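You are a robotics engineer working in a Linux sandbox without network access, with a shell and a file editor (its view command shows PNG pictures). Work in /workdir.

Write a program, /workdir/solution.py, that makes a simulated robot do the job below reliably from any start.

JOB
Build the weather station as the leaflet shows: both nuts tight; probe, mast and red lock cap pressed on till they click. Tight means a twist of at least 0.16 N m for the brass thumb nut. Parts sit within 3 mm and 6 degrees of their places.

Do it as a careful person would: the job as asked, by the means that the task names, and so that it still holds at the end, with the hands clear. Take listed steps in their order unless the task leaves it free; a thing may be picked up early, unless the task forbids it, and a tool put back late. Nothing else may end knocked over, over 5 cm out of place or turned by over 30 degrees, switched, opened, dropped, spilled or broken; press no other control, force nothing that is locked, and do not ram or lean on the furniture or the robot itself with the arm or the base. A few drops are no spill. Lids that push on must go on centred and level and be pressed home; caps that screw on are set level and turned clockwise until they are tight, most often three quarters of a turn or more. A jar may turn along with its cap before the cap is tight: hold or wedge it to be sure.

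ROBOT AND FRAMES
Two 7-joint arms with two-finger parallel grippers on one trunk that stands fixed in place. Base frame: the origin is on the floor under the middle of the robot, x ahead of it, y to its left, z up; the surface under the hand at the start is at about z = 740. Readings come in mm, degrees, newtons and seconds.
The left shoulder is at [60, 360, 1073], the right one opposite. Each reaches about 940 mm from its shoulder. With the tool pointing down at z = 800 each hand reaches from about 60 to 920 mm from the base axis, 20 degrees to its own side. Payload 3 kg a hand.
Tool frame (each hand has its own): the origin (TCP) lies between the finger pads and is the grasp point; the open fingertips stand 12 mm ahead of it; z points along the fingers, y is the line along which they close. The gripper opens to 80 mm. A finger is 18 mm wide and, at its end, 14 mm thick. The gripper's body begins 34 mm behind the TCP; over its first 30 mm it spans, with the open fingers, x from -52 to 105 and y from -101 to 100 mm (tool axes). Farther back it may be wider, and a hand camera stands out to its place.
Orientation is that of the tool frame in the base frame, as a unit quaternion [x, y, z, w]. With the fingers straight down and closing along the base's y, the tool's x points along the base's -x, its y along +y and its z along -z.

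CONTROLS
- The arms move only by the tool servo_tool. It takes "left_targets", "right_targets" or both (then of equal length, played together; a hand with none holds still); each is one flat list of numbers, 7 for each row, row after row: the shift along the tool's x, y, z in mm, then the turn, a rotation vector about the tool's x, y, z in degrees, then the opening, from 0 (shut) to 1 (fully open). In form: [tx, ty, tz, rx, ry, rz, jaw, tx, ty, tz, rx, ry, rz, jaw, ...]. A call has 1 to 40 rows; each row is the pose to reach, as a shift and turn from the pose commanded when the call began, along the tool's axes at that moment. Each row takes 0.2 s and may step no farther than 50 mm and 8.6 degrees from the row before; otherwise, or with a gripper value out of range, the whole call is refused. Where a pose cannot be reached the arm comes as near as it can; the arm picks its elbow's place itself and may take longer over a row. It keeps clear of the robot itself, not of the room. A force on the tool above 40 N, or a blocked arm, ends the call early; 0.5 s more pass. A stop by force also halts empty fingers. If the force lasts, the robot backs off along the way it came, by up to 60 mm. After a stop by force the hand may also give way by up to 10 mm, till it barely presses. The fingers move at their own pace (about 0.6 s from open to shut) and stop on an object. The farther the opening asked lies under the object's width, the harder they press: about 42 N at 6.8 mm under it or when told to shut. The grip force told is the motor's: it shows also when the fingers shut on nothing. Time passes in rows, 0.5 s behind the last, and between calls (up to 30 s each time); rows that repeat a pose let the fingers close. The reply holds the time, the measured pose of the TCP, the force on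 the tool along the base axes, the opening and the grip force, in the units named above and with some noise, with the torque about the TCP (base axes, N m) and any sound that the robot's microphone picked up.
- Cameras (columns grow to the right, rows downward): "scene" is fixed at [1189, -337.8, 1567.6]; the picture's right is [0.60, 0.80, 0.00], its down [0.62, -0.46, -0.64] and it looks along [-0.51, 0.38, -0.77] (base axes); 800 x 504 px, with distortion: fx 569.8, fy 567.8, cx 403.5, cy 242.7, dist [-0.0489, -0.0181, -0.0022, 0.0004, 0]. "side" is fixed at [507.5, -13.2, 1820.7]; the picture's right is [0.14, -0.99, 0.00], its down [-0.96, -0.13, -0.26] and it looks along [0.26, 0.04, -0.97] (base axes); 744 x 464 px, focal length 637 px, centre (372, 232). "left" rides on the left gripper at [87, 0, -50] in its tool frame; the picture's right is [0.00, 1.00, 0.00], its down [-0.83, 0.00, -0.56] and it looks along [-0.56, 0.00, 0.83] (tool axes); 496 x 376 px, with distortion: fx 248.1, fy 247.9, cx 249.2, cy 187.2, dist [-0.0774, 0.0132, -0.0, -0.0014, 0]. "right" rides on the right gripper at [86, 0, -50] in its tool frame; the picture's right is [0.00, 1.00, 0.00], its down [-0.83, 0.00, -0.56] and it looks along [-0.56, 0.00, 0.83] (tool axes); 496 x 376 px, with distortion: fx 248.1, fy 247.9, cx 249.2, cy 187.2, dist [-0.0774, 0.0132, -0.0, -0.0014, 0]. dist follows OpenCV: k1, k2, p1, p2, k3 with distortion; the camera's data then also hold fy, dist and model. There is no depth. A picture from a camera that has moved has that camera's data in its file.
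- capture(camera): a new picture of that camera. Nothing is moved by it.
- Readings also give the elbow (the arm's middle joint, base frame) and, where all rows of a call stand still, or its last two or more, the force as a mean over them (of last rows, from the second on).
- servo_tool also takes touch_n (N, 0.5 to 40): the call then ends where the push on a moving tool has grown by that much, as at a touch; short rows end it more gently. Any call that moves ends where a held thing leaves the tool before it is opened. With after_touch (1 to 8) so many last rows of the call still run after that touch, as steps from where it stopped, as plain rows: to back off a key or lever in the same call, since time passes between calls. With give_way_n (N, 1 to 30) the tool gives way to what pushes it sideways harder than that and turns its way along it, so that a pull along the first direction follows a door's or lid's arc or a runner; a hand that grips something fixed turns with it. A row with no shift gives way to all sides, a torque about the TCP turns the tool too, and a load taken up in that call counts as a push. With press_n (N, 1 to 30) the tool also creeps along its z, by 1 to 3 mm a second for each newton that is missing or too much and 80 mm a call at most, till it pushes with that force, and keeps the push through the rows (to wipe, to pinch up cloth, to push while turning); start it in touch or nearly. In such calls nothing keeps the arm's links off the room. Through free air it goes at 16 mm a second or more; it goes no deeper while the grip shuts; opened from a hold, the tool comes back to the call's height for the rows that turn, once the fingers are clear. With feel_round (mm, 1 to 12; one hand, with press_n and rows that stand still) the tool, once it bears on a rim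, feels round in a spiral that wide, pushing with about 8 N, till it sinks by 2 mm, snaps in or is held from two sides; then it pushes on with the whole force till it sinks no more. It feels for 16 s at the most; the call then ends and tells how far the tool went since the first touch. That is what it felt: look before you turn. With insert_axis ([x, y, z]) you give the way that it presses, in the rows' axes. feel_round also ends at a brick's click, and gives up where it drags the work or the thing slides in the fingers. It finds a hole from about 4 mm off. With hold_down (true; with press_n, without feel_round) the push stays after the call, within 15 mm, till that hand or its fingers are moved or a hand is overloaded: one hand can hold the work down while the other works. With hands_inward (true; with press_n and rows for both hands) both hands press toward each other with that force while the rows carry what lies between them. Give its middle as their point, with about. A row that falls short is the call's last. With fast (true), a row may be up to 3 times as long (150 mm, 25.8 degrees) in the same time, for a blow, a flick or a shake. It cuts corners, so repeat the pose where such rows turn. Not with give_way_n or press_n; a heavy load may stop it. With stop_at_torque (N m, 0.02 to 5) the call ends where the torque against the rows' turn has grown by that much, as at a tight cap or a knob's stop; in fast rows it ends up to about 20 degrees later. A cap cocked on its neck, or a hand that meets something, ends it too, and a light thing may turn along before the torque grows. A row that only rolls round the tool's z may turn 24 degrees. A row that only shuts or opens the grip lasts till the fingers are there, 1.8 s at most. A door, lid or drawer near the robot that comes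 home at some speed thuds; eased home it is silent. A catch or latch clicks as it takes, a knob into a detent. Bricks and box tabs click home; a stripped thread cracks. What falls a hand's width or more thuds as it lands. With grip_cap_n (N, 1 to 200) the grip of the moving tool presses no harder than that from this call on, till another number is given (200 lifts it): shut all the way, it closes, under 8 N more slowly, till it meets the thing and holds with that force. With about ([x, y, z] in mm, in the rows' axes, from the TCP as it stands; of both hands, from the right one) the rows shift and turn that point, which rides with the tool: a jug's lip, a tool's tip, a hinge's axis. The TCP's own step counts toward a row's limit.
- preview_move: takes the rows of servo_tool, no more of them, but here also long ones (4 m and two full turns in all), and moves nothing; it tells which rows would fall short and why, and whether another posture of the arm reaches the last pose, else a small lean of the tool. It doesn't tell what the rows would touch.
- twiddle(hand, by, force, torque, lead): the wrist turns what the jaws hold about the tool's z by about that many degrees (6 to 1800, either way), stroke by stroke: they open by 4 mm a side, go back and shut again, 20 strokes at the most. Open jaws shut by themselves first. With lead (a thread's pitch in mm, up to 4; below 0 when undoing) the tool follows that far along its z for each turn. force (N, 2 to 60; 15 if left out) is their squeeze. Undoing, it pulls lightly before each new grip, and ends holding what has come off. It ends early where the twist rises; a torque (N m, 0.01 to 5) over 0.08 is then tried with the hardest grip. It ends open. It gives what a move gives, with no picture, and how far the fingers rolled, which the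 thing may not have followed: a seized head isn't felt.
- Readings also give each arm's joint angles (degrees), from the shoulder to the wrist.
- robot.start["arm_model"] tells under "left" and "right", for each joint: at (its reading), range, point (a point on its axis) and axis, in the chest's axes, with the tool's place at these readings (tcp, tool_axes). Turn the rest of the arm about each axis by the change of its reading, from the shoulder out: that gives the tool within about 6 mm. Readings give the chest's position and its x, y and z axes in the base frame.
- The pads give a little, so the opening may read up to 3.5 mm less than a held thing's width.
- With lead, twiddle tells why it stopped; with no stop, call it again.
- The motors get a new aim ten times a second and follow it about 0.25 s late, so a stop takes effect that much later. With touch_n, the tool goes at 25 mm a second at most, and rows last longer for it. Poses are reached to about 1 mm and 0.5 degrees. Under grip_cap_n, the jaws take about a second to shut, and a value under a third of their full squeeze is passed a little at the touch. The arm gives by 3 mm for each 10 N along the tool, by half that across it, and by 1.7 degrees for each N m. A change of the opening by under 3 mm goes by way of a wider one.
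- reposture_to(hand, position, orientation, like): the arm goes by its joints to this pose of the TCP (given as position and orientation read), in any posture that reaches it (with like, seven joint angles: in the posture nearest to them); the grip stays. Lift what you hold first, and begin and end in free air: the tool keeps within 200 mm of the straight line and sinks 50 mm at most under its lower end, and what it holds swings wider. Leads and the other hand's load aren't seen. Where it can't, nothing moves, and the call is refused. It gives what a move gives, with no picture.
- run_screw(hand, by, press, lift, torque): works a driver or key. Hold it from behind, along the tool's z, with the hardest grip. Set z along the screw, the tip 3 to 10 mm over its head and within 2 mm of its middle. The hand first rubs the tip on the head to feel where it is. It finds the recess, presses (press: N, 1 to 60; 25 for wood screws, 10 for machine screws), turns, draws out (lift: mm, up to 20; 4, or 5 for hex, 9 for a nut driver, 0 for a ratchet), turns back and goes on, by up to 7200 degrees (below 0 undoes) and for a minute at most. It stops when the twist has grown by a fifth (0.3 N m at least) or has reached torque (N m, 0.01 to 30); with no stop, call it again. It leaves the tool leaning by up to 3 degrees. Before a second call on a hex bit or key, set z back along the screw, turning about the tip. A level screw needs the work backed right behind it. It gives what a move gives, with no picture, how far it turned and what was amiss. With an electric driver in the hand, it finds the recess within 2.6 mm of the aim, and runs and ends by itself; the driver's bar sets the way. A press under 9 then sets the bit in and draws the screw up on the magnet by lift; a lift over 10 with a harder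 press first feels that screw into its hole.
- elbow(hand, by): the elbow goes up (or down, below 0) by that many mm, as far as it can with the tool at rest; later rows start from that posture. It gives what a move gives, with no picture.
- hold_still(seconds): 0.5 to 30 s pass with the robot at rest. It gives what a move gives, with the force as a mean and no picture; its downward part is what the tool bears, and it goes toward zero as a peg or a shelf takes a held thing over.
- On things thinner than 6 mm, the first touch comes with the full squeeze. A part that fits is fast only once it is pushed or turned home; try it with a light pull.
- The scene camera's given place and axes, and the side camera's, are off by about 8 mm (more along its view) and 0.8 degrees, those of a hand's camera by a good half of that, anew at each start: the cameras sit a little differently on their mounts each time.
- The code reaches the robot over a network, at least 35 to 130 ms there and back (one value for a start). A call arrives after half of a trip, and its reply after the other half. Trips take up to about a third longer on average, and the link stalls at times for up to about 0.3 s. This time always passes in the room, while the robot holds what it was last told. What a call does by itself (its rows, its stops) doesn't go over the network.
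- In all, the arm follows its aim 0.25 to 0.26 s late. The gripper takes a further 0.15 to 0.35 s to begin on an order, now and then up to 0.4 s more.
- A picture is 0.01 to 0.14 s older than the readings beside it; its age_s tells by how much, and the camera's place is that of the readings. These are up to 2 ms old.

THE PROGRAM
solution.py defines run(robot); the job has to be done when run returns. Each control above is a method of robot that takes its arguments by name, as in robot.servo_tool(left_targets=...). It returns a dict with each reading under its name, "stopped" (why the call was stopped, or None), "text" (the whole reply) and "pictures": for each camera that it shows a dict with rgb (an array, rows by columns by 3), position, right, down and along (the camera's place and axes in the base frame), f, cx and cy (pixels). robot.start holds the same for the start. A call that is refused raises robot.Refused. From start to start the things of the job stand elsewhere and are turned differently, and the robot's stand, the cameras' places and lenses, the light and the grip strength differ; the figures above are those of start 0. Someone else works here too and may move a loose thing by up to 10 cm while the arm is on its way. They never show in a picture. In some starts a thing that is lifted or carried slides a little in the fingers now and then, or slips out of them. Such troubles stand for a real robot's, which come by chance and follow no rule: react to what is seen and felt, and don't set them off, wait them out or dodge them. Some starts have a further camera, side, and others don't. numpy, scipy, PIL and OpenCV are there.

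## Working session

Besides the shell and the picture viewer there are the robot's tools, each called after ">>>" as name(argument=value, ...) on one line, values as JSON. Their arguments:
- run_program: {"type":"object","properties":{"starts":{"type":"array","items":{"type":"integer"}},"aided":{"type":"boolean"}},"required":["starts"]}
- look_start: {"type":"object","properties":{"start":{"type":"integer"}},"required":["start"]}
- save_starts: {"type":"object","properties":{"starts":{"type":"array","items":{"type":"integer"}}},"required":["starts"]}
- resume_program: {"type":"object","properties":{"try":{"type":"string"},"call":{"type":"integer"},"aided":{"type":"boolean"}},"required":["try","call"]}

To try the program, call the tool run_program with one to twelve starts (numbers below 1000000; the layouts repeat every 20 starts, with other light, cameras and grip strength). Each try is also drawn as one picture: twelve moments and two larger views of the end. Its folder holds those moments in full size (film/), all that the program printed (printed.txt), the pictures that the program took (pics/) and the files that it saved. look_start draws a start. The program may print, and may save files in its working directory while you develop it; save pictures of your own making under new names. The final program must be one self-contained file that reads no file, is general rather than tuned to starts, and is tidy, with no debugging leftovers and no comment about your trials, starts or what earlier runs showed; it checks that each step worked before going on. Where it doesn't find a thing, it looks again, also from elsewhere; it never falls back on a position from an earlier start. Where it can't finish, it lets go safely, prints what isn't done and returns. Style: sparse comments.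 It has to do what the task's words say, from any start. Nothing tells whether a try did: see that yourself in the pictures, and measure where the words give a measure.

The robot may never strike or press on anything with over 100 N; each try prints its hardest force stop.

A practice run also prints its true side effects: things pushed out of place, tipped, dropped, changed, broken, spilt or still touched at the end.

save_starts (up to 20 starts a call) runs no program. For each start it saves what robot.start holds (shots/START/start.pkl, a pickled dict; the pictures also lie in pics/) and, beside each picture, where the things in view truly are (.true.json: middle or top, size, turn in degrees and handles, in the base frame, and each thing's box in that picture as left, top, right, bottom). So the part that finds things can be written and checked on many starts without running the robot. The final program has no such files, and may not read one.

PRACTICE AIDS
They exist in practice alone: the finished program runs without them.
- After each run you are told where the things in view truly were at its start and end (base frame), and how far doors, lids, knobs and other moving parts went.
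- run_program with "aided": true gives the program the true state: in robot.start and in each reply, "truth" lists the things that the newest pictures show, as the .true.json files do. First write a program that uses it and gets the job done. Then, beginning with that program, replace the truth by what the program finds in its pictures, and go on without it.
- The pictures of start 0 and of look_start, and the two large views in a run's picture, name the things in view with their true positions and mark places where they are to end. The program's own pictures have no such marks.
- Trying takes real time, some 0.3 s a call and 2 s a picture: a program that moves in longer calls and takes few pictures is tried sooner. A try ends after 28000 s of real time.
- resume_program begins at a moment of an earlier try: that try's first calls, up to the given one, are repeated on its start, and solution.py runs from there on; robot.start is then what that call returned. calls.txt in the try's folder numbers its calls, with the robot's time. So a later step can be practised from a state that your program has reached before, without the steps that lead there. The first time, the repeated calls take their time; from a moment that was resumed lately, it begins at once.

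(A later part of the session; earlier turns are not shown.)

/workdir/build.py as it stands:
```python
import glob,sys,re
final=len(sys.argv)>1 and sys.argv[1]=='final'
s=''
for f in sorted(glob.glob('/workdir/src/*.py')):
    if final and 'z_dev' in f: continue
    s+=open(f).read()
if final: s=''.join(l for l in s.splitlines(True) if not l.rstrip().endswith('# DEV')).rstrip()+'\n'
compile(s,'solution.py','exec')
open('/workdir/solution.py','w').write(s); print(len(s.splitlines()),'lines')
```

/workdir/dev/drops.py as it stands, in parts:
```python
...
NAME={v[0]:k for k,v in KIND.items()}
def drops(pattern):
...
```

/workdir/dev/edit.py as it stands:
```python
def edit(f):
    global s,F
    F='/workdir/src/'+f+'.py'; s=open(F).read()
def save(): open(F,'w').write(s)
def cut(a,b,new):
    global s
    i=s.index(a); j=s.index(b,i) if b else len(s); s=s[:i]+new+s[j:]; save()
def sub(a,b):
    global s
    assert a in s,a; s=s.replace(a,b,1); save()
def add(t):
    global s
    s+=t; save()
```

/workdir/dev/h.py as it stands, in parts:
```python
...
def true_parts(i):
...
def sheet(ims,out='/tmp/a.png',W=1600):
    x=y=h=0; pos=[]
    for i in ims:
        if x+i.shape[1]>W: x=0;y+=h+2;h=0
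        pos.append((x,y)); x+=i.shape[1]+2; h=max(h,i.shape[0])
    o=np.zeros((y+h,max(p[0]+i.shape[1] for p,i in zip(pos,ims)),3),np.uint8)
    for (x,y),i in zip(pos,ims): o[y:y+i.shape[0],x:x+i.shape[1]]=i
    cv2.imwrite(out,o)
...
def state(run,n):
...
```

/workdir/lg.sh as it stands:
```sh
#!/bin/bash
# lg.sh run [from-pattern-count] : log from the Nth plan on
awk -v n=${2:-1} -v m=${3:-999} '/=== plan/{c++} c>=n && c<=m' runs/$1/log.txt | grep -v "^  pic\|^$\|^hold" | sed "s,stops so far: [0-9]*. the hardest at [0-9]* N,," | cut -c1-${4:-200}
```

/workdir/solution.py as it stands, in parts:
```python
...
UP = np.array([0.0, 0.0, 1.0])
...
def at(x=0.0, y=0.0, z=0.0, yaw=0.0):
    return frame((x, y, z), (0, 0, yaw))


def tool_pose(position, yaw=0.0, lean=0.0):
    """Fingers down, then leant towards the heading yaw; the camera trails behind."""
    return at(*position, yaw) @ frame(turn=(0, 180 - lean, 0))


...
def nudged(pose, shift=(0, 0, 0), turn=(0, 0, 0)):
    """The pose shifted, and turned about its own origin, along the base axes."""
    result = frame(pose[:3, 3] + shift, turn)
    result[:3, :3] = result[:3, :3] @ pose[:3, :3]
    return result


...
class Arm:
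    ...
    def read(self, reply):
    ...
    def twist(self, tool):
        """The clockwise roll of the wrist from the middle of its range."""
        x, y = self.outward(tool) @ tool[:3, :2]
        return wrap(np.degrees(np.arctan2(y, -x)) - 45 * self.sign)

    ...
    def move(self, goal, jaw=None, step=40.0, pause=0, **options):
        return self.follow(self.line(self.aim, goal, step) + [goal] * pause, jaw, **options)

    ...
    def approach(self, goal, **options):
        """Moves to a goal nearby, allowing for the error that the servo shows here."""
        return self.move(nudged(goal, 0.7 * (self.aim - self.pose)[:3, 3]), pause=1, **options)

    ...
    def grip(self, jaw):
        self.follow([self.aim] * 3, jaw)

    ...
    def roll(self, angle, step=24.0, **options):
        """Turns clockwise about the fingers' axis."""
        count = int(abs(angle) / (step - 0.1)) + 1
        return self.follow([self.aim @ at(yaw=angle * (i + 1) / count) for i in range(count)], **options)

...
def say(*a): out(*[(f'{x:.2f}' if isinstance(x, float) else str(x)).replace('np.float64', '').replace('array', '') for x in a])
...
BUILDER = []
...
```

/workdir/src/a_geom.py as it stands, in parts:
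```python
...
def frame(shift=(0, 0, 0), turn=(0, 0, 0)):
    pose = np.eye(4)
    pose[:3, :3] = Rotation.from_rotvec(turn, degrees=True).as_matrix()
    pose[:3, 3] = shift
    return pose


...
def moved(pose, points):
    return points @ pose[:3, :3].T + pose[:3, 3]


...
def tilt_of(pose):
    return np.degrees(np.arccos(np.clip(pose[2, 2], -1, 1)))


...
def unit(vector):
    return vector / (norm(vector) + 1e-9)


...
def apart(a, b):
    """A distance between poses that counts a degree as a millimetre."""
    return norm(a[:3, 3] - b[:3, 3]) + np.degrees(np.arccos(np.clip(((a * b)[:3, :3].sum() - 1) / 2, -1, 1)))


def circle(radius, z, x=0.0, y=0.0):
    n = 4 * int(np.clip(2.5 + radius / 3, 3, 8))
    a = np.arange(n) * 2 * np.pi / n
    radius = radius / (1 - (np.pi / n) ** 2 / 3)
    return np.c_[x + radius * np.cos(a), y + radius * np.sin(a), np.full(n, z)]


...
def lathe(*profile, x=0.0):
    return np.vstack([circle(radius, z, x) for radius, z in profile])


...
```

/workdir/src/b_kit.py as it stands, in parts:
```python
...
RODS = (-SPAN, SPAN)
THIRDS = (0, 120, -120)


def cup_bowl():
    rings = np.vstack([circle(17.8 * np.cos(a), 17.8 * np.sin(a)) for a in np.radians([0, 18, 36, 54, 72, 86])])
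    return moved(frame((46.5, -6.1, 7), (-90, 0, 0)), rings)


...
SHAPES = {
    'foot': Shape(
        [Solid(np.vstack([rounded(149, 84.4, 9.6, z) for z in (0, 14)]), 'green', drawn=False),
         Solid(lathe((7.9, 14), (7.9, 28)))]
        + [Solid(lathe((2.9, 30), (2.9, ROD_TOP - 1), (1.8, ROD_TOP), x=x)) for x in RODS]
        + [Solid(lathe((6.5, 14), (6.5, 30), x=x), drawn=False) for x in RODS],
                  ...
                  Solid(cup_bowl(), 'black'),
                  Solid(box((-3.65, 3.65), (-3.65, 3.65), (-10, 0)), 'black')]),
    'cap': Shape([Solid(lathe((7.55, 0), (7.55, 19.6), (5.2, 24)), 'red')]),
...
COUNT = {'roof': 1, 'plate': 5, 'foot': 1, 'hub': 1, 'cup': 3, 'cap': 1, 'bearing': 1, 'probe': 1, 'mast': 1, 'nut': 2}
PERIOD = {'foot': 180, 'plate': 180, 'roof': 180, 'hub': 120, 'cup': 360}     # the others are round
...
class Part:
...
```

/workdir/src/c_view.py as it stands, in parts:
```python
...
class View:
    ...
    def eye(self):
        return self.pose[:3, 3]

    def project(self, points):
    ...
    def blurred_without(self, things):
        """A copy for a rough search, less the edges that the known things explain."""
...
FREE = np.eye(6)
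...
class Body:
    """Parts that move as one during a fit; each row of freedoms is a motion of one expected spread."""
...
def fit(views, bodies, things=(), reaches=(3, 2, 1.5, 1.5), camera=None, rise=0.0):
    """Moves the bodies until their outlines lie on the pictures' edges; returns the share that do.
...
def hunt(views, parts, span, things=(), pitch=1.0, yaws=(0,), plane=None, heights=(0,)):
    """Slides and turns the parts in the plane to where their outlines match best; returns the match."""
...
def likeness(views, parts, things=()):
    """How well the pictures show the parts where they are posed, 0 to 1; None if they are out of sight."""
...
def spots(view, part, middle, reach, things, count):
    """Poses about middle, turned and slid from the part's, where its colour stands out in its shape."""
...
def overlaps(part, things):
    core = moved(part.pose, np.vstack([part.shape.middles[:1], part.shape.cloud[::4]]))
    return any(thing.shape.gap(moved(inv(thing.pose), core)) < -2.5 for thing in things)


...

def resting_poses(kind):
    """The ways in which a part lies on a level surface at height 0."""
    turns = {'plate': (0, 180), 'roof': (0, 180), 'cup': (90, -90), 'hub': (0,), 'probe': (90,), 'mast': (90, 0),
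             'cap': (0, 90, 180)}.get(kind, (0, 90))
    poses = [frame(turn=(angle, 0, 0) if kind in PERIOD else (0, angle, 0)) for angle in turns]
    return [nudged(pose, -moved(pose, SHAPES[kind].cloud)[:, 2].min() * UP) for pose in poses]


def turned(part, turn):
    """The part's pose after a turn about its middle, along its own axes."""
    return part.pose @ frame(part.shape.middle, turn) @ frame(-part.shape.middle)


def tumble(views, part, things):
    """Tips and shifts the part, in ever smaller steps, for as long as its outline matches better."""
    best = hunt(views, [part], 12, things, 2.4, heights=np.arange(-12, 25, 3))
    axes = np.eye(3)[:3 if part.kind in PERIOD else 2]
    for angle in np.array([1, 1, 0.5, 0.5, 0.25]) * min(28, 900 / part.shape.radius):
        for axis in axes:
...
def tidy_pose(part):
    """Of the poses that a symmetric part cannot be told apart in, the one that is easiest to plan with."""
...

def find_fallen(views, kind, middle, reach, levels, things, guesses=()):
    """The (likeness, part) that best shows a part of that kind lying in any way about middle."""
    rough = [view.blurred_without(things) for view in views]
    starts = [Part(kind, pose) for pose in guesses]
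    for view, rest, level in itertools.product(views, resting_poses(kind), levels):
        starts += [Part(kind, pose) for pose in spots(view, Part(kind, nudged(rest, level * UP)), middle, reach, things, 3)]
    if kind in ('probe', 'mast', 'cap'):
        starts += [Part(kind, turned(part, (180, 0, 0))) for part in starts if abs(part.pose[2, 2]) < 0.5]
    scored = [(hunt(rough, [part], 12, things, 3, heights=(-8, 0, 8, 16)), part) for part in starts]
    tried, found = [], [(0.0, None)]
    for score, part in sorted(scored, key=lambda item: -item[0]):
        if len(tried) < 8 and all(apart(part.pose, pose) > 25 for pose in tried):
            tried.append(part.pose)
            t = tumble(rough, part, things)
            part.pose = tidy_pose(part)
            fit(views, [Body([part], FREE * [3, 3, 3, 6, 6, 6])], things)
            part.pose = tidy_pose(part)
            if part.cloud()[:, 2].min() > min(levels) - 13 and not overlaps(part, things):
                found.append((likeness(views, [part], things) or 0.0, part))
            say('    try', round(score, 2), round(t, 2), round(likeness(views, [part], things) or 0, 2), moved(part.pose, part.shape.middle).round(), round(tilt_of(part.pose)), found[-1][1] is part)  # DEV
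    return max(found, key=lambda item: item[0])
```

```bash
cd /workdir; grep -h "heard" runs/019_*/log.txt | sed 's/.*heard: //; s/#.*//' | sort | uniq -c; ./lg.sh 019_start0 8 8 150 | sed -n 9,22p; awk '/=== plan nut/{f=1} f&&/^  pic/{print; n++} n>=2{exit}' runs/019_start0/log.txt; grep -n " 35[0-9]\.[0-9] s\| 34[5-9]\.[0-9] s" runs/019_start0/calls.txt; cat dev/x_drops.py | head -50
```

```text
      6 snap 
check_hold [(0.32), (0.32), (0.28)] [-1.    0.13  0.7 ] [-0.1  -0.38 -0.  ]
track foot 8 [(0.47), (0.47)] [ 0.17 -0.31  0.  ] 0.00
  340.1 l 3  [757.3 82.7 906.0] e[0.4 0.8 -0.4] r0.4 F[0.3 0.9 -1.0] Mz0.01 op21.7 el253
  341.1 l 2  [757.2 81.1 905.9] e[0.1 -0.1 -0.5] r0.3 F[-0.1 -0.3 -0.4] Mz0.00 op21.7 el251
  342.1 l 2  [758.1 82.0 905.7] e[0.7 0.3 -0.7] r0.3 F[0.2 -0.1 0.4] Mz-0.01 op21.7 el250
  343.1 l 2  [758.0 82.0 905.7] e[1.0 0.5 -0.7] r0.3 F[0.1 0.3 -0.4] Mz0.00 op22.0 el250
height 9.30 off [0.37 0.33] False
  344.1 l 2 touch=4 [758.4 81.6 896.8] e[1.4 0.1 0.2] r0.4 F[3.0 -0.5 -1.3] Mz0.01 op22.1 el252
height 0.40 off [ 0.81 -0.06] False
  345.6 l 3  [757.5 82.2 896.4] e[0.5 0.7 -0.2] r0.3 F[0.8 -0.5 -0.1] Mz0.02 op30.2 el252
  348.8 l 13  [758.5 80.8 896.9] e[0.2 -0.4 0.3] r0.4 F[0.0 -1.0 -0.1] Mz0.03 op30.2 el223
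  349.8 l 2  [758.6 81.1 897.0] e[0.5 -0.4 0.6] r0.3 F[0.2 0.9 0.5] Mz0.02 op30.2 el223
  351.2 l 3  [758.3 81.1 896.9] e[0.2 -0.4 0.5] r0.3 F[0.5 -0.7 -0.5] Mz0.02 op22.1 el221
  352.8 l 5 stop_=0.1 [758.6 81.4 896.7] e[0.5 -0.1 0.3] r0.3 F[1.2 0.6 -0.9] Mz-0.05 op22.1 el253
  pic 34 left drift 0.45
  pic 35 left drift 0.69
164:164 345.6 s servo_tool
165:165 348.8 s servo_tool
166:166 349.8 s servo_tool
167:167 351.2 s servo_tool
168:168 352.8 s servo_tool
169:169 354.4 s servo_tool
170:170 355.2 s servo_tool
171:171 356.3 s hold_still
172:172 357.9 s servo_tool
173:173 359.5 s servo_tool

def _drops(self):
    import pickle
    self.survey(); self.draw_foot_near()
    foot = self.built[0]
    rng = np.random.default_rng(int(abs(self.left.robot.start['left_position'][0]) * 10))
    O = at(*foot.position, yaw_of(foot.pose))
    jobs = [('cup', at(z=186), 10)] * 3 + [('hub', at(z=174), 21), ('cap', at(z=187), 9), ('bearing', at(z=167), 28), ('mast', at(z=126), 10), ('probe', at(z=28), 12),
            ('nut', at(42, 0, 133), 6), ('nut', at(-42, 0, 133), 6)] + [('plate', at(z=98), 41)] * 4
    n = 0
    for kind, place, entry in jobs:
        part = min((p for p in self.loose if p.kind == kind), key=lambda p: norm(p.position - foot.position))
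        say('\n=== plan', kind, part.position)
        try:
            plan = Planner(self.arms, part, [O @ place], self.room(), self.room([part])).direct(self.arms)
            if not plan: raise Trouble('no plan')
            arm = plan.take.arm
            self.pick(plan.take, part)
            goal = nudged(plan.place, (entry + 22) * UP) @ inv(arm.hold)
            a = nudged(arm.aim, (max(goal[2, 3], 925) - arm.aim[2, 3]) * UP); b = nudged(goal, (a[2, 3] - goal[2, 3]) * UP)
            poses = arm.line(arm.aim, a, 30) + arm.line(a, b, 30)
            k = int(rng.integers(1, len(poses) - (0 if kind == 'plate' else 1)))
            rows = []
            for i, pose in enumerate(poses[:k + 3]):
                r = inv(arm.aim) @ pose
                rows += [*r[:3, 3], *turn_of(r), 0 if i < k - 2 else min(1, (plan.take.width + 25) / 80)]
            arm.read(arm.robot.servo_tool(**{arm.side + '_targets': rows})); arm.aim = poses[:k + 3][-1]; arm.jaw = 80
            spot = poses[k][:3, 3]
            arm.load = None; self.loose.remove(part)
            arm.rest_a_moment(2)
            first = len(KEPT) + 1
            for yaw in (0, -70, 50):
                self.view_of(arm, np.r_[spot[:2], self.mat], yaw * arm.sign, 0, 230)
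            r = arm.robot.capture(camera='scene')
            pickle.dump(dict(kind=kind, spot=spot, pics=list(range(first, len(KEPT) + 1)), truth=arm.reply.get('truth'), scene=r.get('truth'), origin=part.pose), open(f'drop{n:02d}.pkl', 'wb')); n += 1
            say('DROP', kind, spot)
        except Trouble as t:
            say('TROUBLE', t)
            for arm in self.arms:
                arm.load = None; arm.grip(60); arm.shift(40 * UP)
            if part in self.loose: self.loose.remove(part)
Builder.build = _drops
```

```bash
cd /workdir; cat > dev/x_nut.py <<'EOF'

def _arm(robot, side):
    arm = Arm.__new__(Arm); arm.robot = robot; arm.side = side; arm.sign = 1 if side == 'left' else -1
    arm.shoulder = np.array([60.0, 360.0 * arm.sign, 1073.0]); arm.clicked = False; arm.read(robot.start); arm.aim = arm.pose; arm.jaw = 30; arm.load = None
    return arm
def run(robot):
    import types
    arm = _arm(robot, 'left')
    BUILDER.append(types.SimpleNamespace(left=arm))
    first = tool_pose((758.0, 81.3, 896.4)); first = first @ at(yaw=-120 - arm.twist(first))
    def mz(n=4):
        v = []
        for _ in range(n):
            arm.read(robot.hold_still(seconds=0.5)); v.append(arm.moment[2])
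        return np.round(v, 2)
    say('free', mz(6))
    for stroke in range(14):
        arm.move(nudged(first, -min(stroke * 0.66, 6) * UP), 30, pause=1) if stroke == 0 else (arm.roll(-120 - arm.twist(arm.aim)), arm.approach(nudged(first, -min(stroke * 0.66, 6) * UP)))
        arm.grip(19)
        try:
            free = arm.roll(239, stop_at_torque=0.1, give_way_n=1 + stroke % 2)
        except robot.Refused as e:
            say('refused', e); free = arm.roll(239, 8.6, stop_at_torque=0.1, give_way_n=1 + stroke % 2)
        say('stroke', stroke, arm.twist(arm.pose) + 120, free)
        if not free and stroke > 6: break
        arm.grip(30)
    arm.grip(0)
    say('start', mz())
    for i in range(30):
        arm.roll(3, 1.6)
        m = mz(3)
        say('curve', round(arm.twist(arm.pose) + 120, 1), m)
        if abs(np.mean(m)) > 0.45: break
    say('later', mz(8))
    arm.grip(30)
EOF
python3 build.py; cat dev/x_nut.py >> solution.py
```

```text
1402 lines
```

>>> resume_program(try="019_start0", call=164)

```text
start 0: the program ran to its end; ended at 619 s after 210 calls; force stops 0; side effects: none; picture: runs/020_start0/film.png
truly, at the start (base frame, mm): station foot middle [789.0, 39.0, 818.0], turned -90.0 degrees; louvre plate middle [668.0, 213.0, 757.0], turned -90.0 degrees; louvre plate middle [758.0, 214.0, 757.0], turned -90.0 degrees; louvre plate middle [848.0, 214.0, 757.0], turned -90.0 degrees; louvre plate middle [667.0, 378.0, 757.0], turned -90.0 degrees; louvre plate middle [757.0, 379.0, 757.0], turned -90.0 degrees; shield roof middle [847.0, 379.0, 755.0], turned -90.0 degrees; rotor bearing middle [765.0, -86.0, 758.0], turned -90.0 degrees; rotor hub middle [761.0, -161.0, 755.0], turned -90.0 degrees; wind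 cup middle [679.0, -291.0, 773.0], turned -90.0 degrees; wind cup middle [764.0, -291.0, 773.0], turned -90.0 degrees; wind cup middle [849.0, -290.0, 773.0], turned -90.0 degrees; humidity probe middle [845.0, -86.0, 779.0], turned -90.0 degrees; brass thumb nut middle [669.0, 73.0, 755.0], turned -90.0 degrees; brass thumb nut middle [669.0, 3.0, 755.0], turned -90.0 degrees; rotor mast middle [845.0, -151.0, 791.0], turned -90.0 degrees
truly, at the end (base frame, mm): station foot middle [759.0, 40.0, 818.0], turned -89.0 degrees; louvre plate middle [668.0, 213.0, 757.0], turned -90.0 degrees; louvre plate middle [759.0, 39.0, 787.0], turned -89.0 degrees; louvre plate middle [758.0, 40.0, 804.0], turned -89.0 degrees; louvre plate middle [666.0, 378.0, 757.0], turned -90.0 degrees; louvre plate middle [756.0, 379.0, 757.0], turned -90.0 degrees; shield roof middle [846.0, 379.0, 755.0], turned -90.0 degrees; rotor bearing middle [765.0, -86.0, 758.0], turned -90.0 degrees; rotor hub middle [760.0, -161.0, 755.0], turned -90.0 degrees; wind cup middle [679.0, -291.0, 773.0], turned -90.0 degrees; wind cup middle [764.0, -291.0, 773.0], turned -90.0 degrees; wind cup middle [849.0, -290.0, 773.0], turned -90.0 degrees; humidity probe middle [759.0, 40.0, 793.0], turned -77.0 degrees; brass thumb nut middle [758.0, 82.0, 882.0], turned -133.0 degrees; brass thumb nut middle [669.0, 3.0, 755.0], turned -90.0 degrees; rotor mast middle [845.0, -151.0, 791.0], turned -90.0 degrees
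```

```bash
cd /workdir; cut -c1-170 runs/020_start0/log.txt | grep -v " l 0  " | awk 'NR<36 || /stroke|curve|start|later|torque/'; head -c 600 runs/020_start0/printed.txt
```

```text
free [ 0.01  0.   -0.01  0.   -0.02  0.03]
  362.6 l 14  [757.1 80.3 897.9] e[-0.9 -1.0 1.5] r0.4 F[-0.3 -1.7 0.2] Mz-0.01 op28.9 el221
  364.0 l 3  [757.9 80.4 897.7] e[-0.1 -0.9 1.3] r0.5 F[3.9 -0.8 1.0] Mz0.01 op22.1 el221
  366.0 l 5 stop_=0.1 give_=1 [757.8 82.8 897.5] e[-0.2 1.5 1.1] r0.5 F[2.1 2.3 -0.5] Mz0.03 op22.1 el258
  367.9 l 5 stop_=0.1 give_=1 [759.2 82.1 897.1] e[1.2 0.8 0.7] r0.5 F[2.5 -2.8 0.4] Mz-0.01 op22.1 el293
  368.8 l 1 stop_=0.1 give_=1 [759.3 81.6 897.1] e[1.3 0.3 0.7] r0.5 F[-1.5 -2.3 0.8] Mz0.00 op22.1 el303
stroke 0 239.28 True
  370.4 l 3  [759.6 83.2 898.3] e[1.6 1.9 1.9] r0.3 F[0.1 0.2 -0.2] Mz-0.01 op30.1 el302
  372.0 l 5  [760.4 82.2 897.7] e[2.4 0.9 1.3] r0.8 F[-0.2 0.4 -0.3] Mz0.00 op30.1 el267
  373.6 l 5  [760.0 82.3 897.9] e[2.0 1.0 1.5] r0.6 F[0.5 -0.2 0.2] Mz-0.01 op30.1 el235
  374.5 l 1  [760.1 82.7 897.6] e[2.1 1.4 1.2] r0.4 F[-0.1 -0.3 -0.1] Mz-0.01 op30.1 el230
  375.5 l 2  [758.4 82.0 896.0] e[1.9 1.7 1.1] r0.5 F[-0.2 -0.6 0.1] Mz0.00 op30.1 el228
  377.1 l 3  [758.2 82.1 896.0] e[1.7 1.8 1.1] r0.5 F[-0.2 0.2 0.4] Mz-0.04 op21.9 el228
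  379.1 l 5 stop_=0.1 give_=2 [758.5 81.4 895.5] e[2.0 1.1 0.6] r0.3 F[0.3 -1.5 0.2] Mz0.02 op21.9 el266
  381.0 l 5 stop_=0.1 give_=2 [757.5 81.7 895.6] e[1.0 1.4 0.7] r0.2 F[-1.2 -0.4 -0.2] Mz0.00 op21.9 el300
  381.9 l 1 stop_=0.1 give_=2 [757.7 81.9 895.6] e[1.2 1.6 0.7] r0.3 F[-3.2 1.1 0.3] Mz-0.01 op21.9 el305
stroke 1 238.82 True
  383.5 l 3  [758.1 81.9 896.4] e[1.6 1.6 1.5] r0.3 F[-0.7 -0.4 -0.7] Mz-0.01 op30.1 el305
  385.2 l 5  [758.5 81.6 896.0] e[2.0 1.3 1.1] r0.7 F[0.4 0.9 -0.1] Mz-0.01 op30.1 el269
  386.9 l 5  [758.1 82.2 896.0] e[1.6 1.9 1.1] r0.7 F[-0.2 1.0 -0.1] Mz-0.02 op30.1 el228
  387.9 l 2  [758.8 81.1 895.1] e[1.9 1.1 0.8] r0.5 F[-0.1 -0.2 0.3] Mz-0.02 op30.1 el231
  389.3 l 3  [758.3 81.5 895.0] e[1.4 1.5 0.7] r0.5 F[-2.8 0.7 -0.4] Mz-0.01 op21.9 el234
  391.2 l 5 stop_=0.1 give_=1 [757.9 82.2 894.6] e[1.0 2.2 0.3] r0.3 F[0.8 0.0 -0.2] Mz-0.01 op21.9 el268
  393.1 l 5 stop_=0.1 give_=1 [758.3 82.0 894.5] e[1.4 2.0 0.2] r0.7 F[-0.3 -0.2 -0.7] Mz-0.01 op21.9 el302
  394.0 l 1 stop_=0.1 give_=1 [758.4 81.8 894.5] e[1.5 1.8 0.2] r0.6 F[-0.8 0.6 0.4] Mz0.01 op21.9 el309
stroke 2 238.88 True
  395.4 l 3  [758.6 81.8 895.5] e[1.7 1.8 1.2] r0.6 F[0.4 0.6 0.2] Mz-0.02 op30.1 el309
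  397.0 l 5  [758.6 82.3 895.9] e[1.7 2.3 1.6] r0.7 F[1.1 0.1 0.6] Mz0.00 op30.1 el270
  398.6 l 5  [758.2 81.8 895.7] e[1.3 1.8 1.4] r0.9 F[0.4 -0.7 0.0] Mz0.00 op30.1 el231
  399.6 l 2  [758.2 81.5 894.7] e[1.1 1.5 1.3] r0.8 F[-0.4 0.0 0.3] Mz0.01 op30.1 el230
  401.2 l 3  [758.2 81.6 894.8] e[1.1 1.6 1.4] r0.8 F[-0.3 -0.4 -0.6] Mz-0.02 op22.4 el230
  403.2 l 5 stop_=0.1 give_=2 [758.2 81.7 894.5] e[1.1 1.7 1.1] r0.4 F[0.2 0.7 -0.1] Mz-0.03 op22.4 el269
  405.1 l 5 stop_=0.1 give_=2 [758.3 81.7 894.2] e[1.2 1.7 0.8] r0.5 F[0.0 -0.1 0.6] Mz-0.01 op22.4 el303
  405.9 l 1 stop_=0.1 give_=2 [758.3 81.7 894.2] e[1.2 1.7 0.8] r0.5 F[0.8 0.0 -0.3] Mz0.04 op22.4 el309
stroke 3 239.17 True
stroke 4 239.03 True
stroke 5 238.93 True
stroke 6 239.08 True
stroke 7 239.10 True
  467.6 l 1 stop_=0.1 give_=1 [757.1 82.7 891.7] e[-0.2 4.0 0.4] r2.3 F[0.6 -0.4 0.0] Mz-0.08 op22.0 el313 #1: the torque grew by the amount asked
stroke 8 236.81 False
start [-0.01  0.01 -0.03  0.01]
curve 239.70 [0.   0.03 0.05]
curve 242.60 [0.1  0.05 0.  ]
curve 245.60 [0.12 0.05 0.03]
curve 248.80 [0.1  0.06 0.02]
curve 251.50 [ 0.08  0.03 -0.04]
curve 254.60 [0.18 0.15 0.06]
curve 257.60 [0.2  0.18 0.07]
curve 260.20 [0.18 0.12 0.18]
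curve 263.30 [0.24 0.27 0.22]
curve 266.00 [0.38 0.23 0.3 ]
curve 269.10 [0.32 0.32 0.22]
curve 272.40 [0.27 0.3  0.28]
curve 275.30 [0.1  0.07 0.1 ]
curve 278.40 [0.21 0.18 0.19]
curve 282.10 [ 0.08  0.02 -0.07]
curve 284.80 [0.15 0.13 0.04]
curve 287.60 [0.21 0.15 0.2 ]
curve 290.50 [0.23 0.15 0.18]
curve 293.60 [0.22 0.14 0.11]
curve 296.20 [0.27 0.3  0.26]
curve 299.40 [0.16 0.2  0.15]
curve -57.30 [0.18 0.08 0.06]
curve -54.50 [0.15 0.08 0.05]
curve -52.00 [0.24 0.23 0.21]
curve -48.90 [0.22 0.21 0.24]
curve -48.90 [0.21 0.16 0.14]
curve -48.80 [0.19 0.16 0.17]
curve -48.80 [0.16 0.2  0.2 ]
curve -48.80 [0.23 0.2  0.22]
curve -48.70 [0.24 0.17 0.18]
later [0.19 0.18 0.2  0.2  0.17 0.21 0.19 0.14]
```

View /workdir/runs/020_start0/film.png

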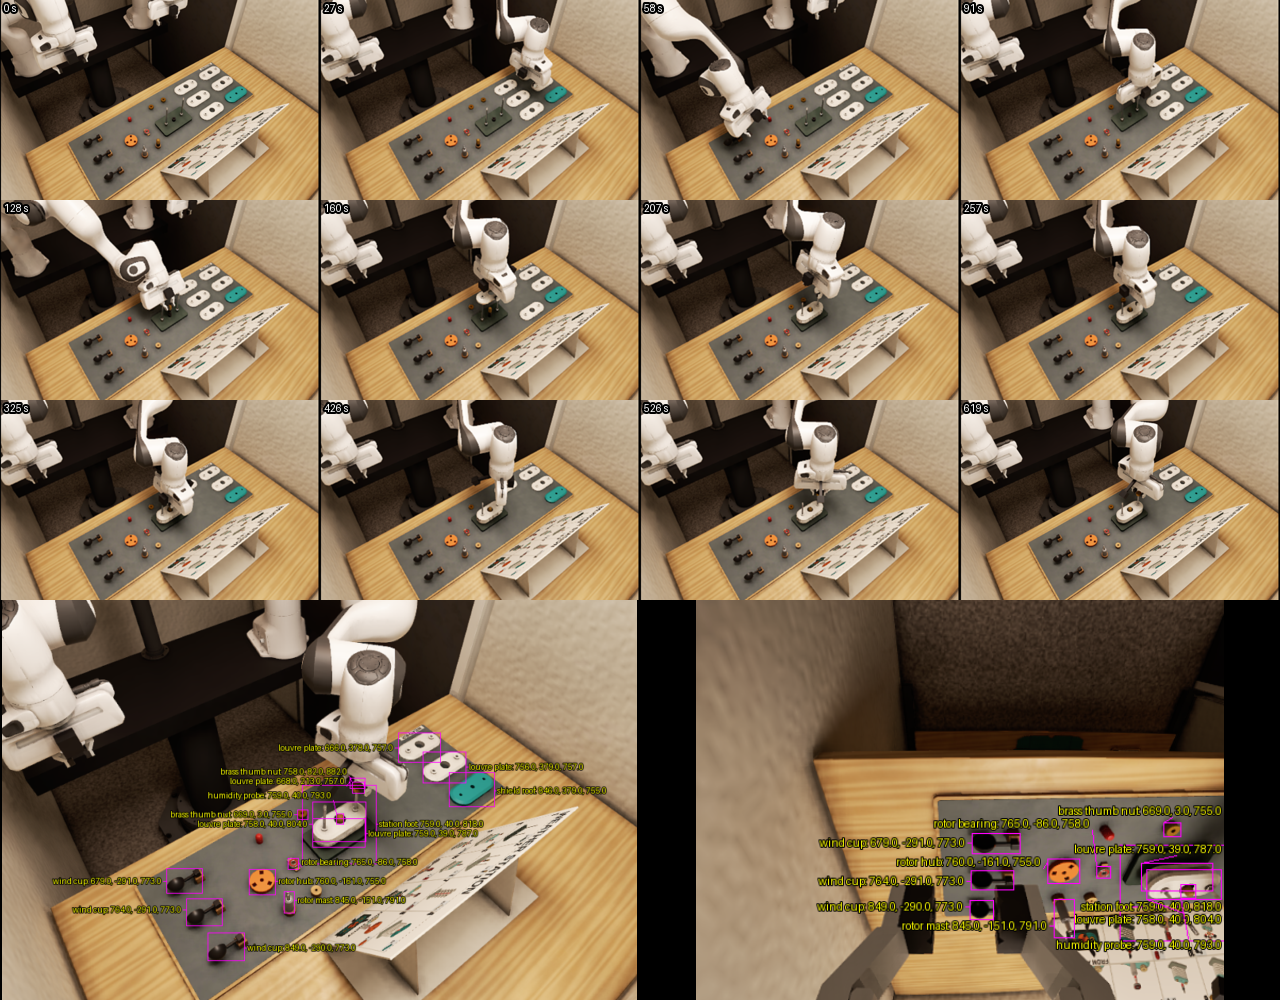

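```bash
cd /workdir; cat dev/t13.py dev/drops.py; grep -h "TROUBLE\|relocate" runs/014_start1/log.txt | cut -c1-200
```

```text
import sys
__name__='x'; exec(open('/workdir/dev/drops.py').read())
# t13.py kinds [v]
kinds=sys.argv[1].split(','); verbose=len(sys.argv)>2
if not verbose: say=lambda *a:0
ims=[]; run=None
CACHE='/workdir/dev/fallen.pkl'
for d in drops('01[78]*'):
    if d['run']!=run: run=d['run']; extra=[]
    if len(d['pics'])<2: continue
    key=f"/tmp/f_{run}_{d['n']}.pkl"
    if d['kind'] not in kinds:
        if os.path.exists(key): extra.append(Part(*pickle.load(open(key,'rb'))))
        continue
    V=[state(run,p) for p in d['pics']]; s=V[0][1]; V=[v for v,_ in V]
    things=s['built']+s['loose']+s['holders']+extra
    t=time.time(); score,p=find_fallen(V,d['kind'],d['spot'][:2],170,[s['mat']],things)
    if p is None: print(run,d['n'],d['kind'],'NONE'); continue
    c=moved(p.pose,p.shape.middle); T=[u for u in d['all'] if u['name']==NAME[d['kind']]]
    u=min(T,key=lambda u:norm(u['centre']-c)) if T else None
    print(run[-1],d['n'],d['kind'],round(score,2),c.round(),round(tilt_of(p.pose)),'low',round(p.cloud()[:,2].min()-s['mat'],1),'| truth',u and (np.round(u['centre']-c),u['tilt']),round(time.time()-t,1),flush=True)
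    pickle.dump((p.kind,p.pose),open(key,'wb')); extra.append(p)
    v=max(V,key=lambda v:len(v.outline(p,things)[0])); im=draw(v,[p],things,3,10); im=cv2.resize(im,None,fx=220/max(im.shape),fy=220/max(im.shape),interpolation=cv2.INTER_AREA); cv2.putText(im,f"{run[-1]}:{d['n']} {score:.2f}",(2,12),0,.45,(0,0,255)); ims.append(im)
sheet(ims,f'/tmp/{kinds[0]}.png')
exec(open('/workdir/dev/h.py').read())
NAME={v[0]:k for k,v in KIND.items()}
def drops(pattern):
    for f in sorted(glob.glob(f'/workdir/runs/{pattern}/drop*.pkl')):
        d=pickle.load(open(f,'rb')); d['run']=f.split('/')[-2]; d['n']=int(f[-6:-4]); 
        T=list(d['scene'] or [])
        for n in d['pics']: T+=pickle.load(open(f"/workdir/runs/{d['run']}/state{n:03d}.pkl",'rb'))['truth'] or []
        U=[]
        for t in T:
            if not any(t['name']==u['name'] and norm(np.subtract(t['centre'],u['centre']))<3 for u in U): U.append(t)
        d['all']=U
        yield d
if __name__=='__main__':
  prev=[];run=None
  for d in drops(sys.argv[1]):
    if d['run']!=run: run=d['run']; prev=truth(int(run.split('start')[1])); print(run)
    new=[t for t in d['all'] if t['name']!='station foot' and not any(t['name']==u['name'] and norm(np.subtract(t['centre'],u['centre']))<4 and t['tilt']==u['tilt'] for u in prev)]
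    print(' ',d['n'],d['kind'],d['spot'].round(),[(KIND[t['name']][0],[int(c) for c in t['centre']],int(t['yaw']),t['tilt']) for t in new if t['name'] in KIND])
    prev=prev+new
TROUBLE the plate is not where it was
relocate plate [755.22 380.46 747.86] [((0.79), ([673.7, 364.8, 747.9]))]
```

```bash
cd /workdir; cat > /tmp/e.py <<'EOF'
exec(open('dev/edit.py').read())
edit('b_kit')
sub("""(-10, 0)), 'black')]),""", """(-10, 0)), 'black')],
                 [moved(BOWL, circle(17.6, 0))]),""")
sub("""def cup_bowl():
    rings = np.vstack([circle(17.8 * np.cos(a), 17.8 * np.sin(a)) for a in np.radians([0, 18, 36, 54, 72, 86])])
    return moved(frame((46.5, -6.1, 7), (-90, 0, 0)), rings)
""", """def cup_bowl():
    return moved(BOWL, lathe(*[(17.8 * np.cos(a), 17.8 * np.sin(a)) for a in np.radians([0, 18, 36, 54, 72, 86])]))
""")
sub("THIRDS = (0, 120, -120)\n", "THIRDS = (0, 120, -120)\nBOWL = frame((46.5, -6.1, 7), (-90, 0, 0))\n")
add('''

def ground(board, points):
    """The height of the mat or, beside it, of the table under the points."""
    return board[2, 3] - 9 * (np.abs(moved(inv(board), points)[..., :2]) > (421, 151)).any(-1)


def clearance(board, part):
    cloud = part.cloud()
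    return (cloud[:, 2] - ground(board, cloud)).min()
''')
edit('c_view')
cut("\ndef resting_poses(kind):", "def turned(", '''def resting_poses(kind):
    """The ways in which a part lies on a level surface at height 0, upright first if it can stand."""
    x, y, z = np.eye(3)
    downs = {'plate': (-z, z), 'roof': (-z, z), 'cup': (-y, y), 'hub': (-z,), 'probe': (x,), 'mast': (x,),
             'cap': (-z, x, z)}.get(kind, (-z, x))
    cloud = SHAPES[kind].cloud
    faces = ConvexHull(cloud).equations
    poses = []
    for down in downs:
        if kind in PERIOD:
            down = max(faces[faces[:, :3] @ down > 0.92], key=lambda face: face[:3] @ cloud.mean(0) + face[3])[:3]
        axis = np.cross(down, -UP) + 1e-6 * x
        pose = frame(turn=unit(axis) * np.degrees(np.arccos(np.clip(-down[2], -1, 1))))
        poses.append(nudged(pose, -moved(pose, cloud)[:, 2].min() * UP))
    return poses


''')
cut("def find_fallen(", None, '''def find_fallen(views, kind, middle, reach, board, things, guesses=()):
    """The (likeness, part) that best shows a part of that kind lying in any way about middle."""
    rough = [view.blurred_without(things) for view in views]
    starts = [Part(kind, pose) for pose in guesses]
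    for view, rest in itertools.product(views, resting_poses(kind)):
        starts += [Part(kind, pose) for pose in spots(view, Part(kind, nudged(rest, board[2, 3] * UP)), middle, reach, things, 3)]
    if kind in ('probe', 'mast', 'cap'):
        starts += [Part(kind, turned(part, (180, 0, 0))) for part in starts if abs(part.pose[2, 2]) < 0.5]
    scored = [(hunt(rough, [part], 12, things, 3, heights=(-8, 0, 8, 16)), part) for part in starts]
    tried, found = [], [(0.0, None)]

    def judge(pose):
        part = Part(kind, pose)
        part.pose = tidy_pose(part)
        fit(views, [Body([part], FREE * [3, 3, 3, 6, 6, 6])], things)
        part.pose = tidy_pose(part)
        if clearance(board, part) > -3 and not overlaps(part, things):
            found.append((likeness(views, [part], things) or 0.0, part))
        say('    try', round(likeness(views, [part], things) or 0, 2), moved(part.pose, part.shape.middle).round(), round(tilt_of(part.pose)), round(clearance(board, part), 1), found[-1][1] is part)  # DEV
        return part

    for _, part in sorted(scored, key=lambda item: -item[0]):
        if len(tried) < 8 and all(apart(part.pose, pose) > 25 for pose in tried):
            tried.append(part.pose)
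            tumble(rough, part, things)
            part = judge(part.pose)
            if kind in ('plate', 'roof'):
                twin = Part(kind, turned(part, (180, 0, 0)))
                tumble(rough, twin, things)
                judge(twin.pose)
    return max(found, key=lambda item: item[0])
''')
EOF
python3 /tmp/e.py
python3 - <<'EOF'
s=open('/workdir/dev/t13.py').read()
s=s.replace("170,[s['mat']],things)","170,board,things)").replace("    t=time.time()","    F=[p for p in true_parts(int(run.split('start')[1])) if p.kind=='foot'][0].pose; board=F@at(0,-35); board[2,3]=s['mat']\n    t=time.time()").replace("round(p.cloud()[:,2].min()-s['mat'],1)","round(clearance(board,p),1)")
open('/workdir/dev/t13.py','w').write(s)
EOF
cd dev; python3 -c "
exec(open('h.py').read())
for k in COUNT: print(k,[(round(tilt_of(p)),p[2,:4].round(2)) for p in resting_poses(k)])"
(timeout 550 python3 -u t13.py cup > /tmp/o1.txt 2>&1 &  timeout 550 python3 -u t13.py hub,cap,bearing > /tmp/o2.txt 2>&1; wait); cat /tmp/o1.txt /tmp/o2.txt
```

```text
roof [(0, array([0., 0., 1., 0.])), (180, array([-0.  ,  0.  , -1.  , 12.07]))]
plate [(0, array([0., 0., 1., 0.])), (180, array([-0.  ,  0.  , -1.  , 17.02]))]
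foot [(0, array([0., 0., 1., 0.])), (103, array([-0.97,  0.  , -0.23, 75.79]))]
hub [(0, array([0., 0., 1., 0.]))]
cup [(90, array([0. , 1. , 0. , 6.1])), (90, array([ 0.11, -0.99,  0.  ,  6.42]))]
cap [(0, array([0., 0., 1., 0.])), (90, array([-1.  ,  0.  ,  0.  ,  7.61])), (180, array([ 0.  ,  0.  , -1.  , 24.02]))]
bearing [(0, array([0., 0., 1., 0.])), (90, array([-1.  ,  0.  ,  0.  , 11.06]))]
probe [(90, array([-1.  ,  0.  ,  0.  ,  7.66]))]
mast [(90, array([-1.  ,  0.  ,  0.  ,  8.87]))]
nut [(0, array([0., 0., 1., 0.])), (90, array([-1.  ,  0.  ,  0.  , 11.16]))]
3 0 cup 0.51 [824. -88. 757.] 89 low -1.0 | truth (array([ 0., -0.,  1.]), 90) 12.8
3 1 cup 0.53 [ 903. -263.  755.] 71 low -0.4 | truth (array([ 0., -0.,  1.]), 71) 12.3
3 2 cup 0.25 [ 729. -356.  766.] 70 low 0.1 | truth (array([  8.,   2., -12.]), 77) 12.2
018_start0 0 cup NONE
0 1 cup 0.33 [ 810. -274.  756.] 69 low -3.0 | truth (array([-0., -0.,  0.]), 92) 12.1
018_start0 2 cup NONE
4 0 cup 0.45 [ 814. -280.  757.] 88 low -1.4 | truth (array([-0.,  0.,  1.]), 90) 12.6
4 1 cup 0.46 [ 919. -368.  747.] 92 low -0.6 | truth (array([-1., -0.,  0.]), 90) 12.7
018_start4 2 cup NONE
7 0 cup 0.52 [816. -18. 758.] 90 low -0.5 | truth (array([-0., -0.,  0.]), 90) 9.1
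7 1 cup 0.33 [809. -85. 760.] 86 low 1.0 | truth (array([ 4., -2., -4.]), 90) 9.0
7 2 cup 0.37 [ 756. -296.  757.] 90 low 0.6 | truth (array([ 1., -0., -1.]), 90) 8.1
9 0 cup 0.26 [ 565. -119.  772.] 102 low -0.0 | truth (array([ 108., -170.,    1.]), 2) 7.5
9 1 cup 0.32 [ 820. -317.  764.] 98 low 1.3 | truth (array([-17.,  -6.,  -8.]), 90) 8.2
9 2 cup 0.5 [ 708. -253.  758.] 92 low -0.3 | truth (array([ 1., -0., -0.]), 90) 8.7
3 3 hub 0.61 [ 751. -149.  755.] 1 low -0.6 | truth (array([ 0., -1.,  0.]), 0) 5.1
3 4 cap 0.66 [ 664. -100.  761.] 0 low -0.1 | truth None 6.5
3 5 bearing 0.38 [760. -52. 752.] 2 low -0.9 | truth (array([ 0., -0., -0.]), 180) 7.3
0 3 hub 0.61 [ 761. -161.  754.] 0 low -0.6 | truth (array([0., 0., 1.]), 0) 4.0
0 4 cap 0.68 [ 669. -111.  761.] 1 low -0.1 | truth None 5.3
0 5 bearing 0.29 [767. -43. 758.] 55 low -2.2 | truth (array([-1.,  0.,  2.]), 130) 5.9
4 3 hub 0.58 [746. -69. 763.] 22 low -0.3 | truth (array([-1., -0.,  1.]), 22) 5.4
4 4 cap 0.64 [691. -66. 761.] 1 low 0.3 | truth None 6.8
7 3 hub 0.62 [ 755. -157.  755.] 1 low -0.4 | truth (array([0., 0., 0.]), 0) 2.4
7 4 cap 0.67 [ 665. -111.  760.] 1 low -0.5 | truth None 5.5
018_start7 5 bearing NONE
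9 3 hub 0.58 [ 756. -156.  755.] 1 low -0.2 | truth (array([-1.,  0.,  0.]), 0) 6.0
9 4 cap 0.55 [719. -20. 774.] 1 low 13.5 | truth None 7.4
9 5 bearing 0.32 [757. -27. 767.] 3 low 13.6 | truth (array([ 0.,  0., -1.]), 0) 6.3
```

```bash
cd /workdir/dev; cat > t14.py <<'EOF'
import sys
__name__='x'; exec(open('/workdir/dev/drops.py').read())
ims=[]
for d in drops('01[78]*'):
    if f"{d['run'][-1]}:{d['n']}" not in sys.argv[1:]: continue
    T=[u for u in d['all'] if u['name']==NAME[d['kind']]]
    print(d['run'],d['n'],d['spot'].round(),[(u['centre'],u['yaw'],u['tilt']) for u in T])
    for p in d['pics']:
        v,s=state(d['run'],p); im=(255*(v.raw[...,::-1]/255.)**.7).astype(np.uint8).copy()
        for u in T: cv2.circle(im,v.project(np.array([u['centre']]))[0].astype(int).tolist(),2,(0,0,255),-1)
        ims.append(im[:300])
sheet(ims,W=1500)
EOF
python3 t14.py 3:2 0:0 0:2 4:2 9:1
```

```text
017_start3 2 [ 665. -253.  927.] [([737.0, -354.0, 754.0], 106.0, 77), ([824.0, -88.0, 758.0], -84.0, 90), ([903.0, -263.0, 756.0], -76.0, 71)]
018_start0 0 [ 761. -263.  983.] [([679.0, -291.0, 773.0], -90.0, 2), ([809.0, -273.0, 756.0], -92.0, 90), ([850.0, -290.0, 773.0], -90.0, 2)]
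018_start0 2 [ 677. -264.  927.] [([724.0, -291.0, 756.0], -121.0, 90), ([810.0, -274.0, 756.0], -92.0, 92), ([851.0, -286.0, 760.0], -33.0, 109)]
018_start4 2 [ 670. -263.  984.] [([766.0, -490.0, 747.0], 80.0, 90), ([814.0, -280.0, 758.0], -82.0, 90), ([918.0, -368.0, 747.0], 97.0, 90)]
018_start9 1 [ 693. -179.  983.] [([709.0, -253.0, 758.0], -45.0, 90), ([803.0, -323.0, 756.0], 79.0, 90), ([842.0, -289.0, 773.0], -90.0, 2)]
```

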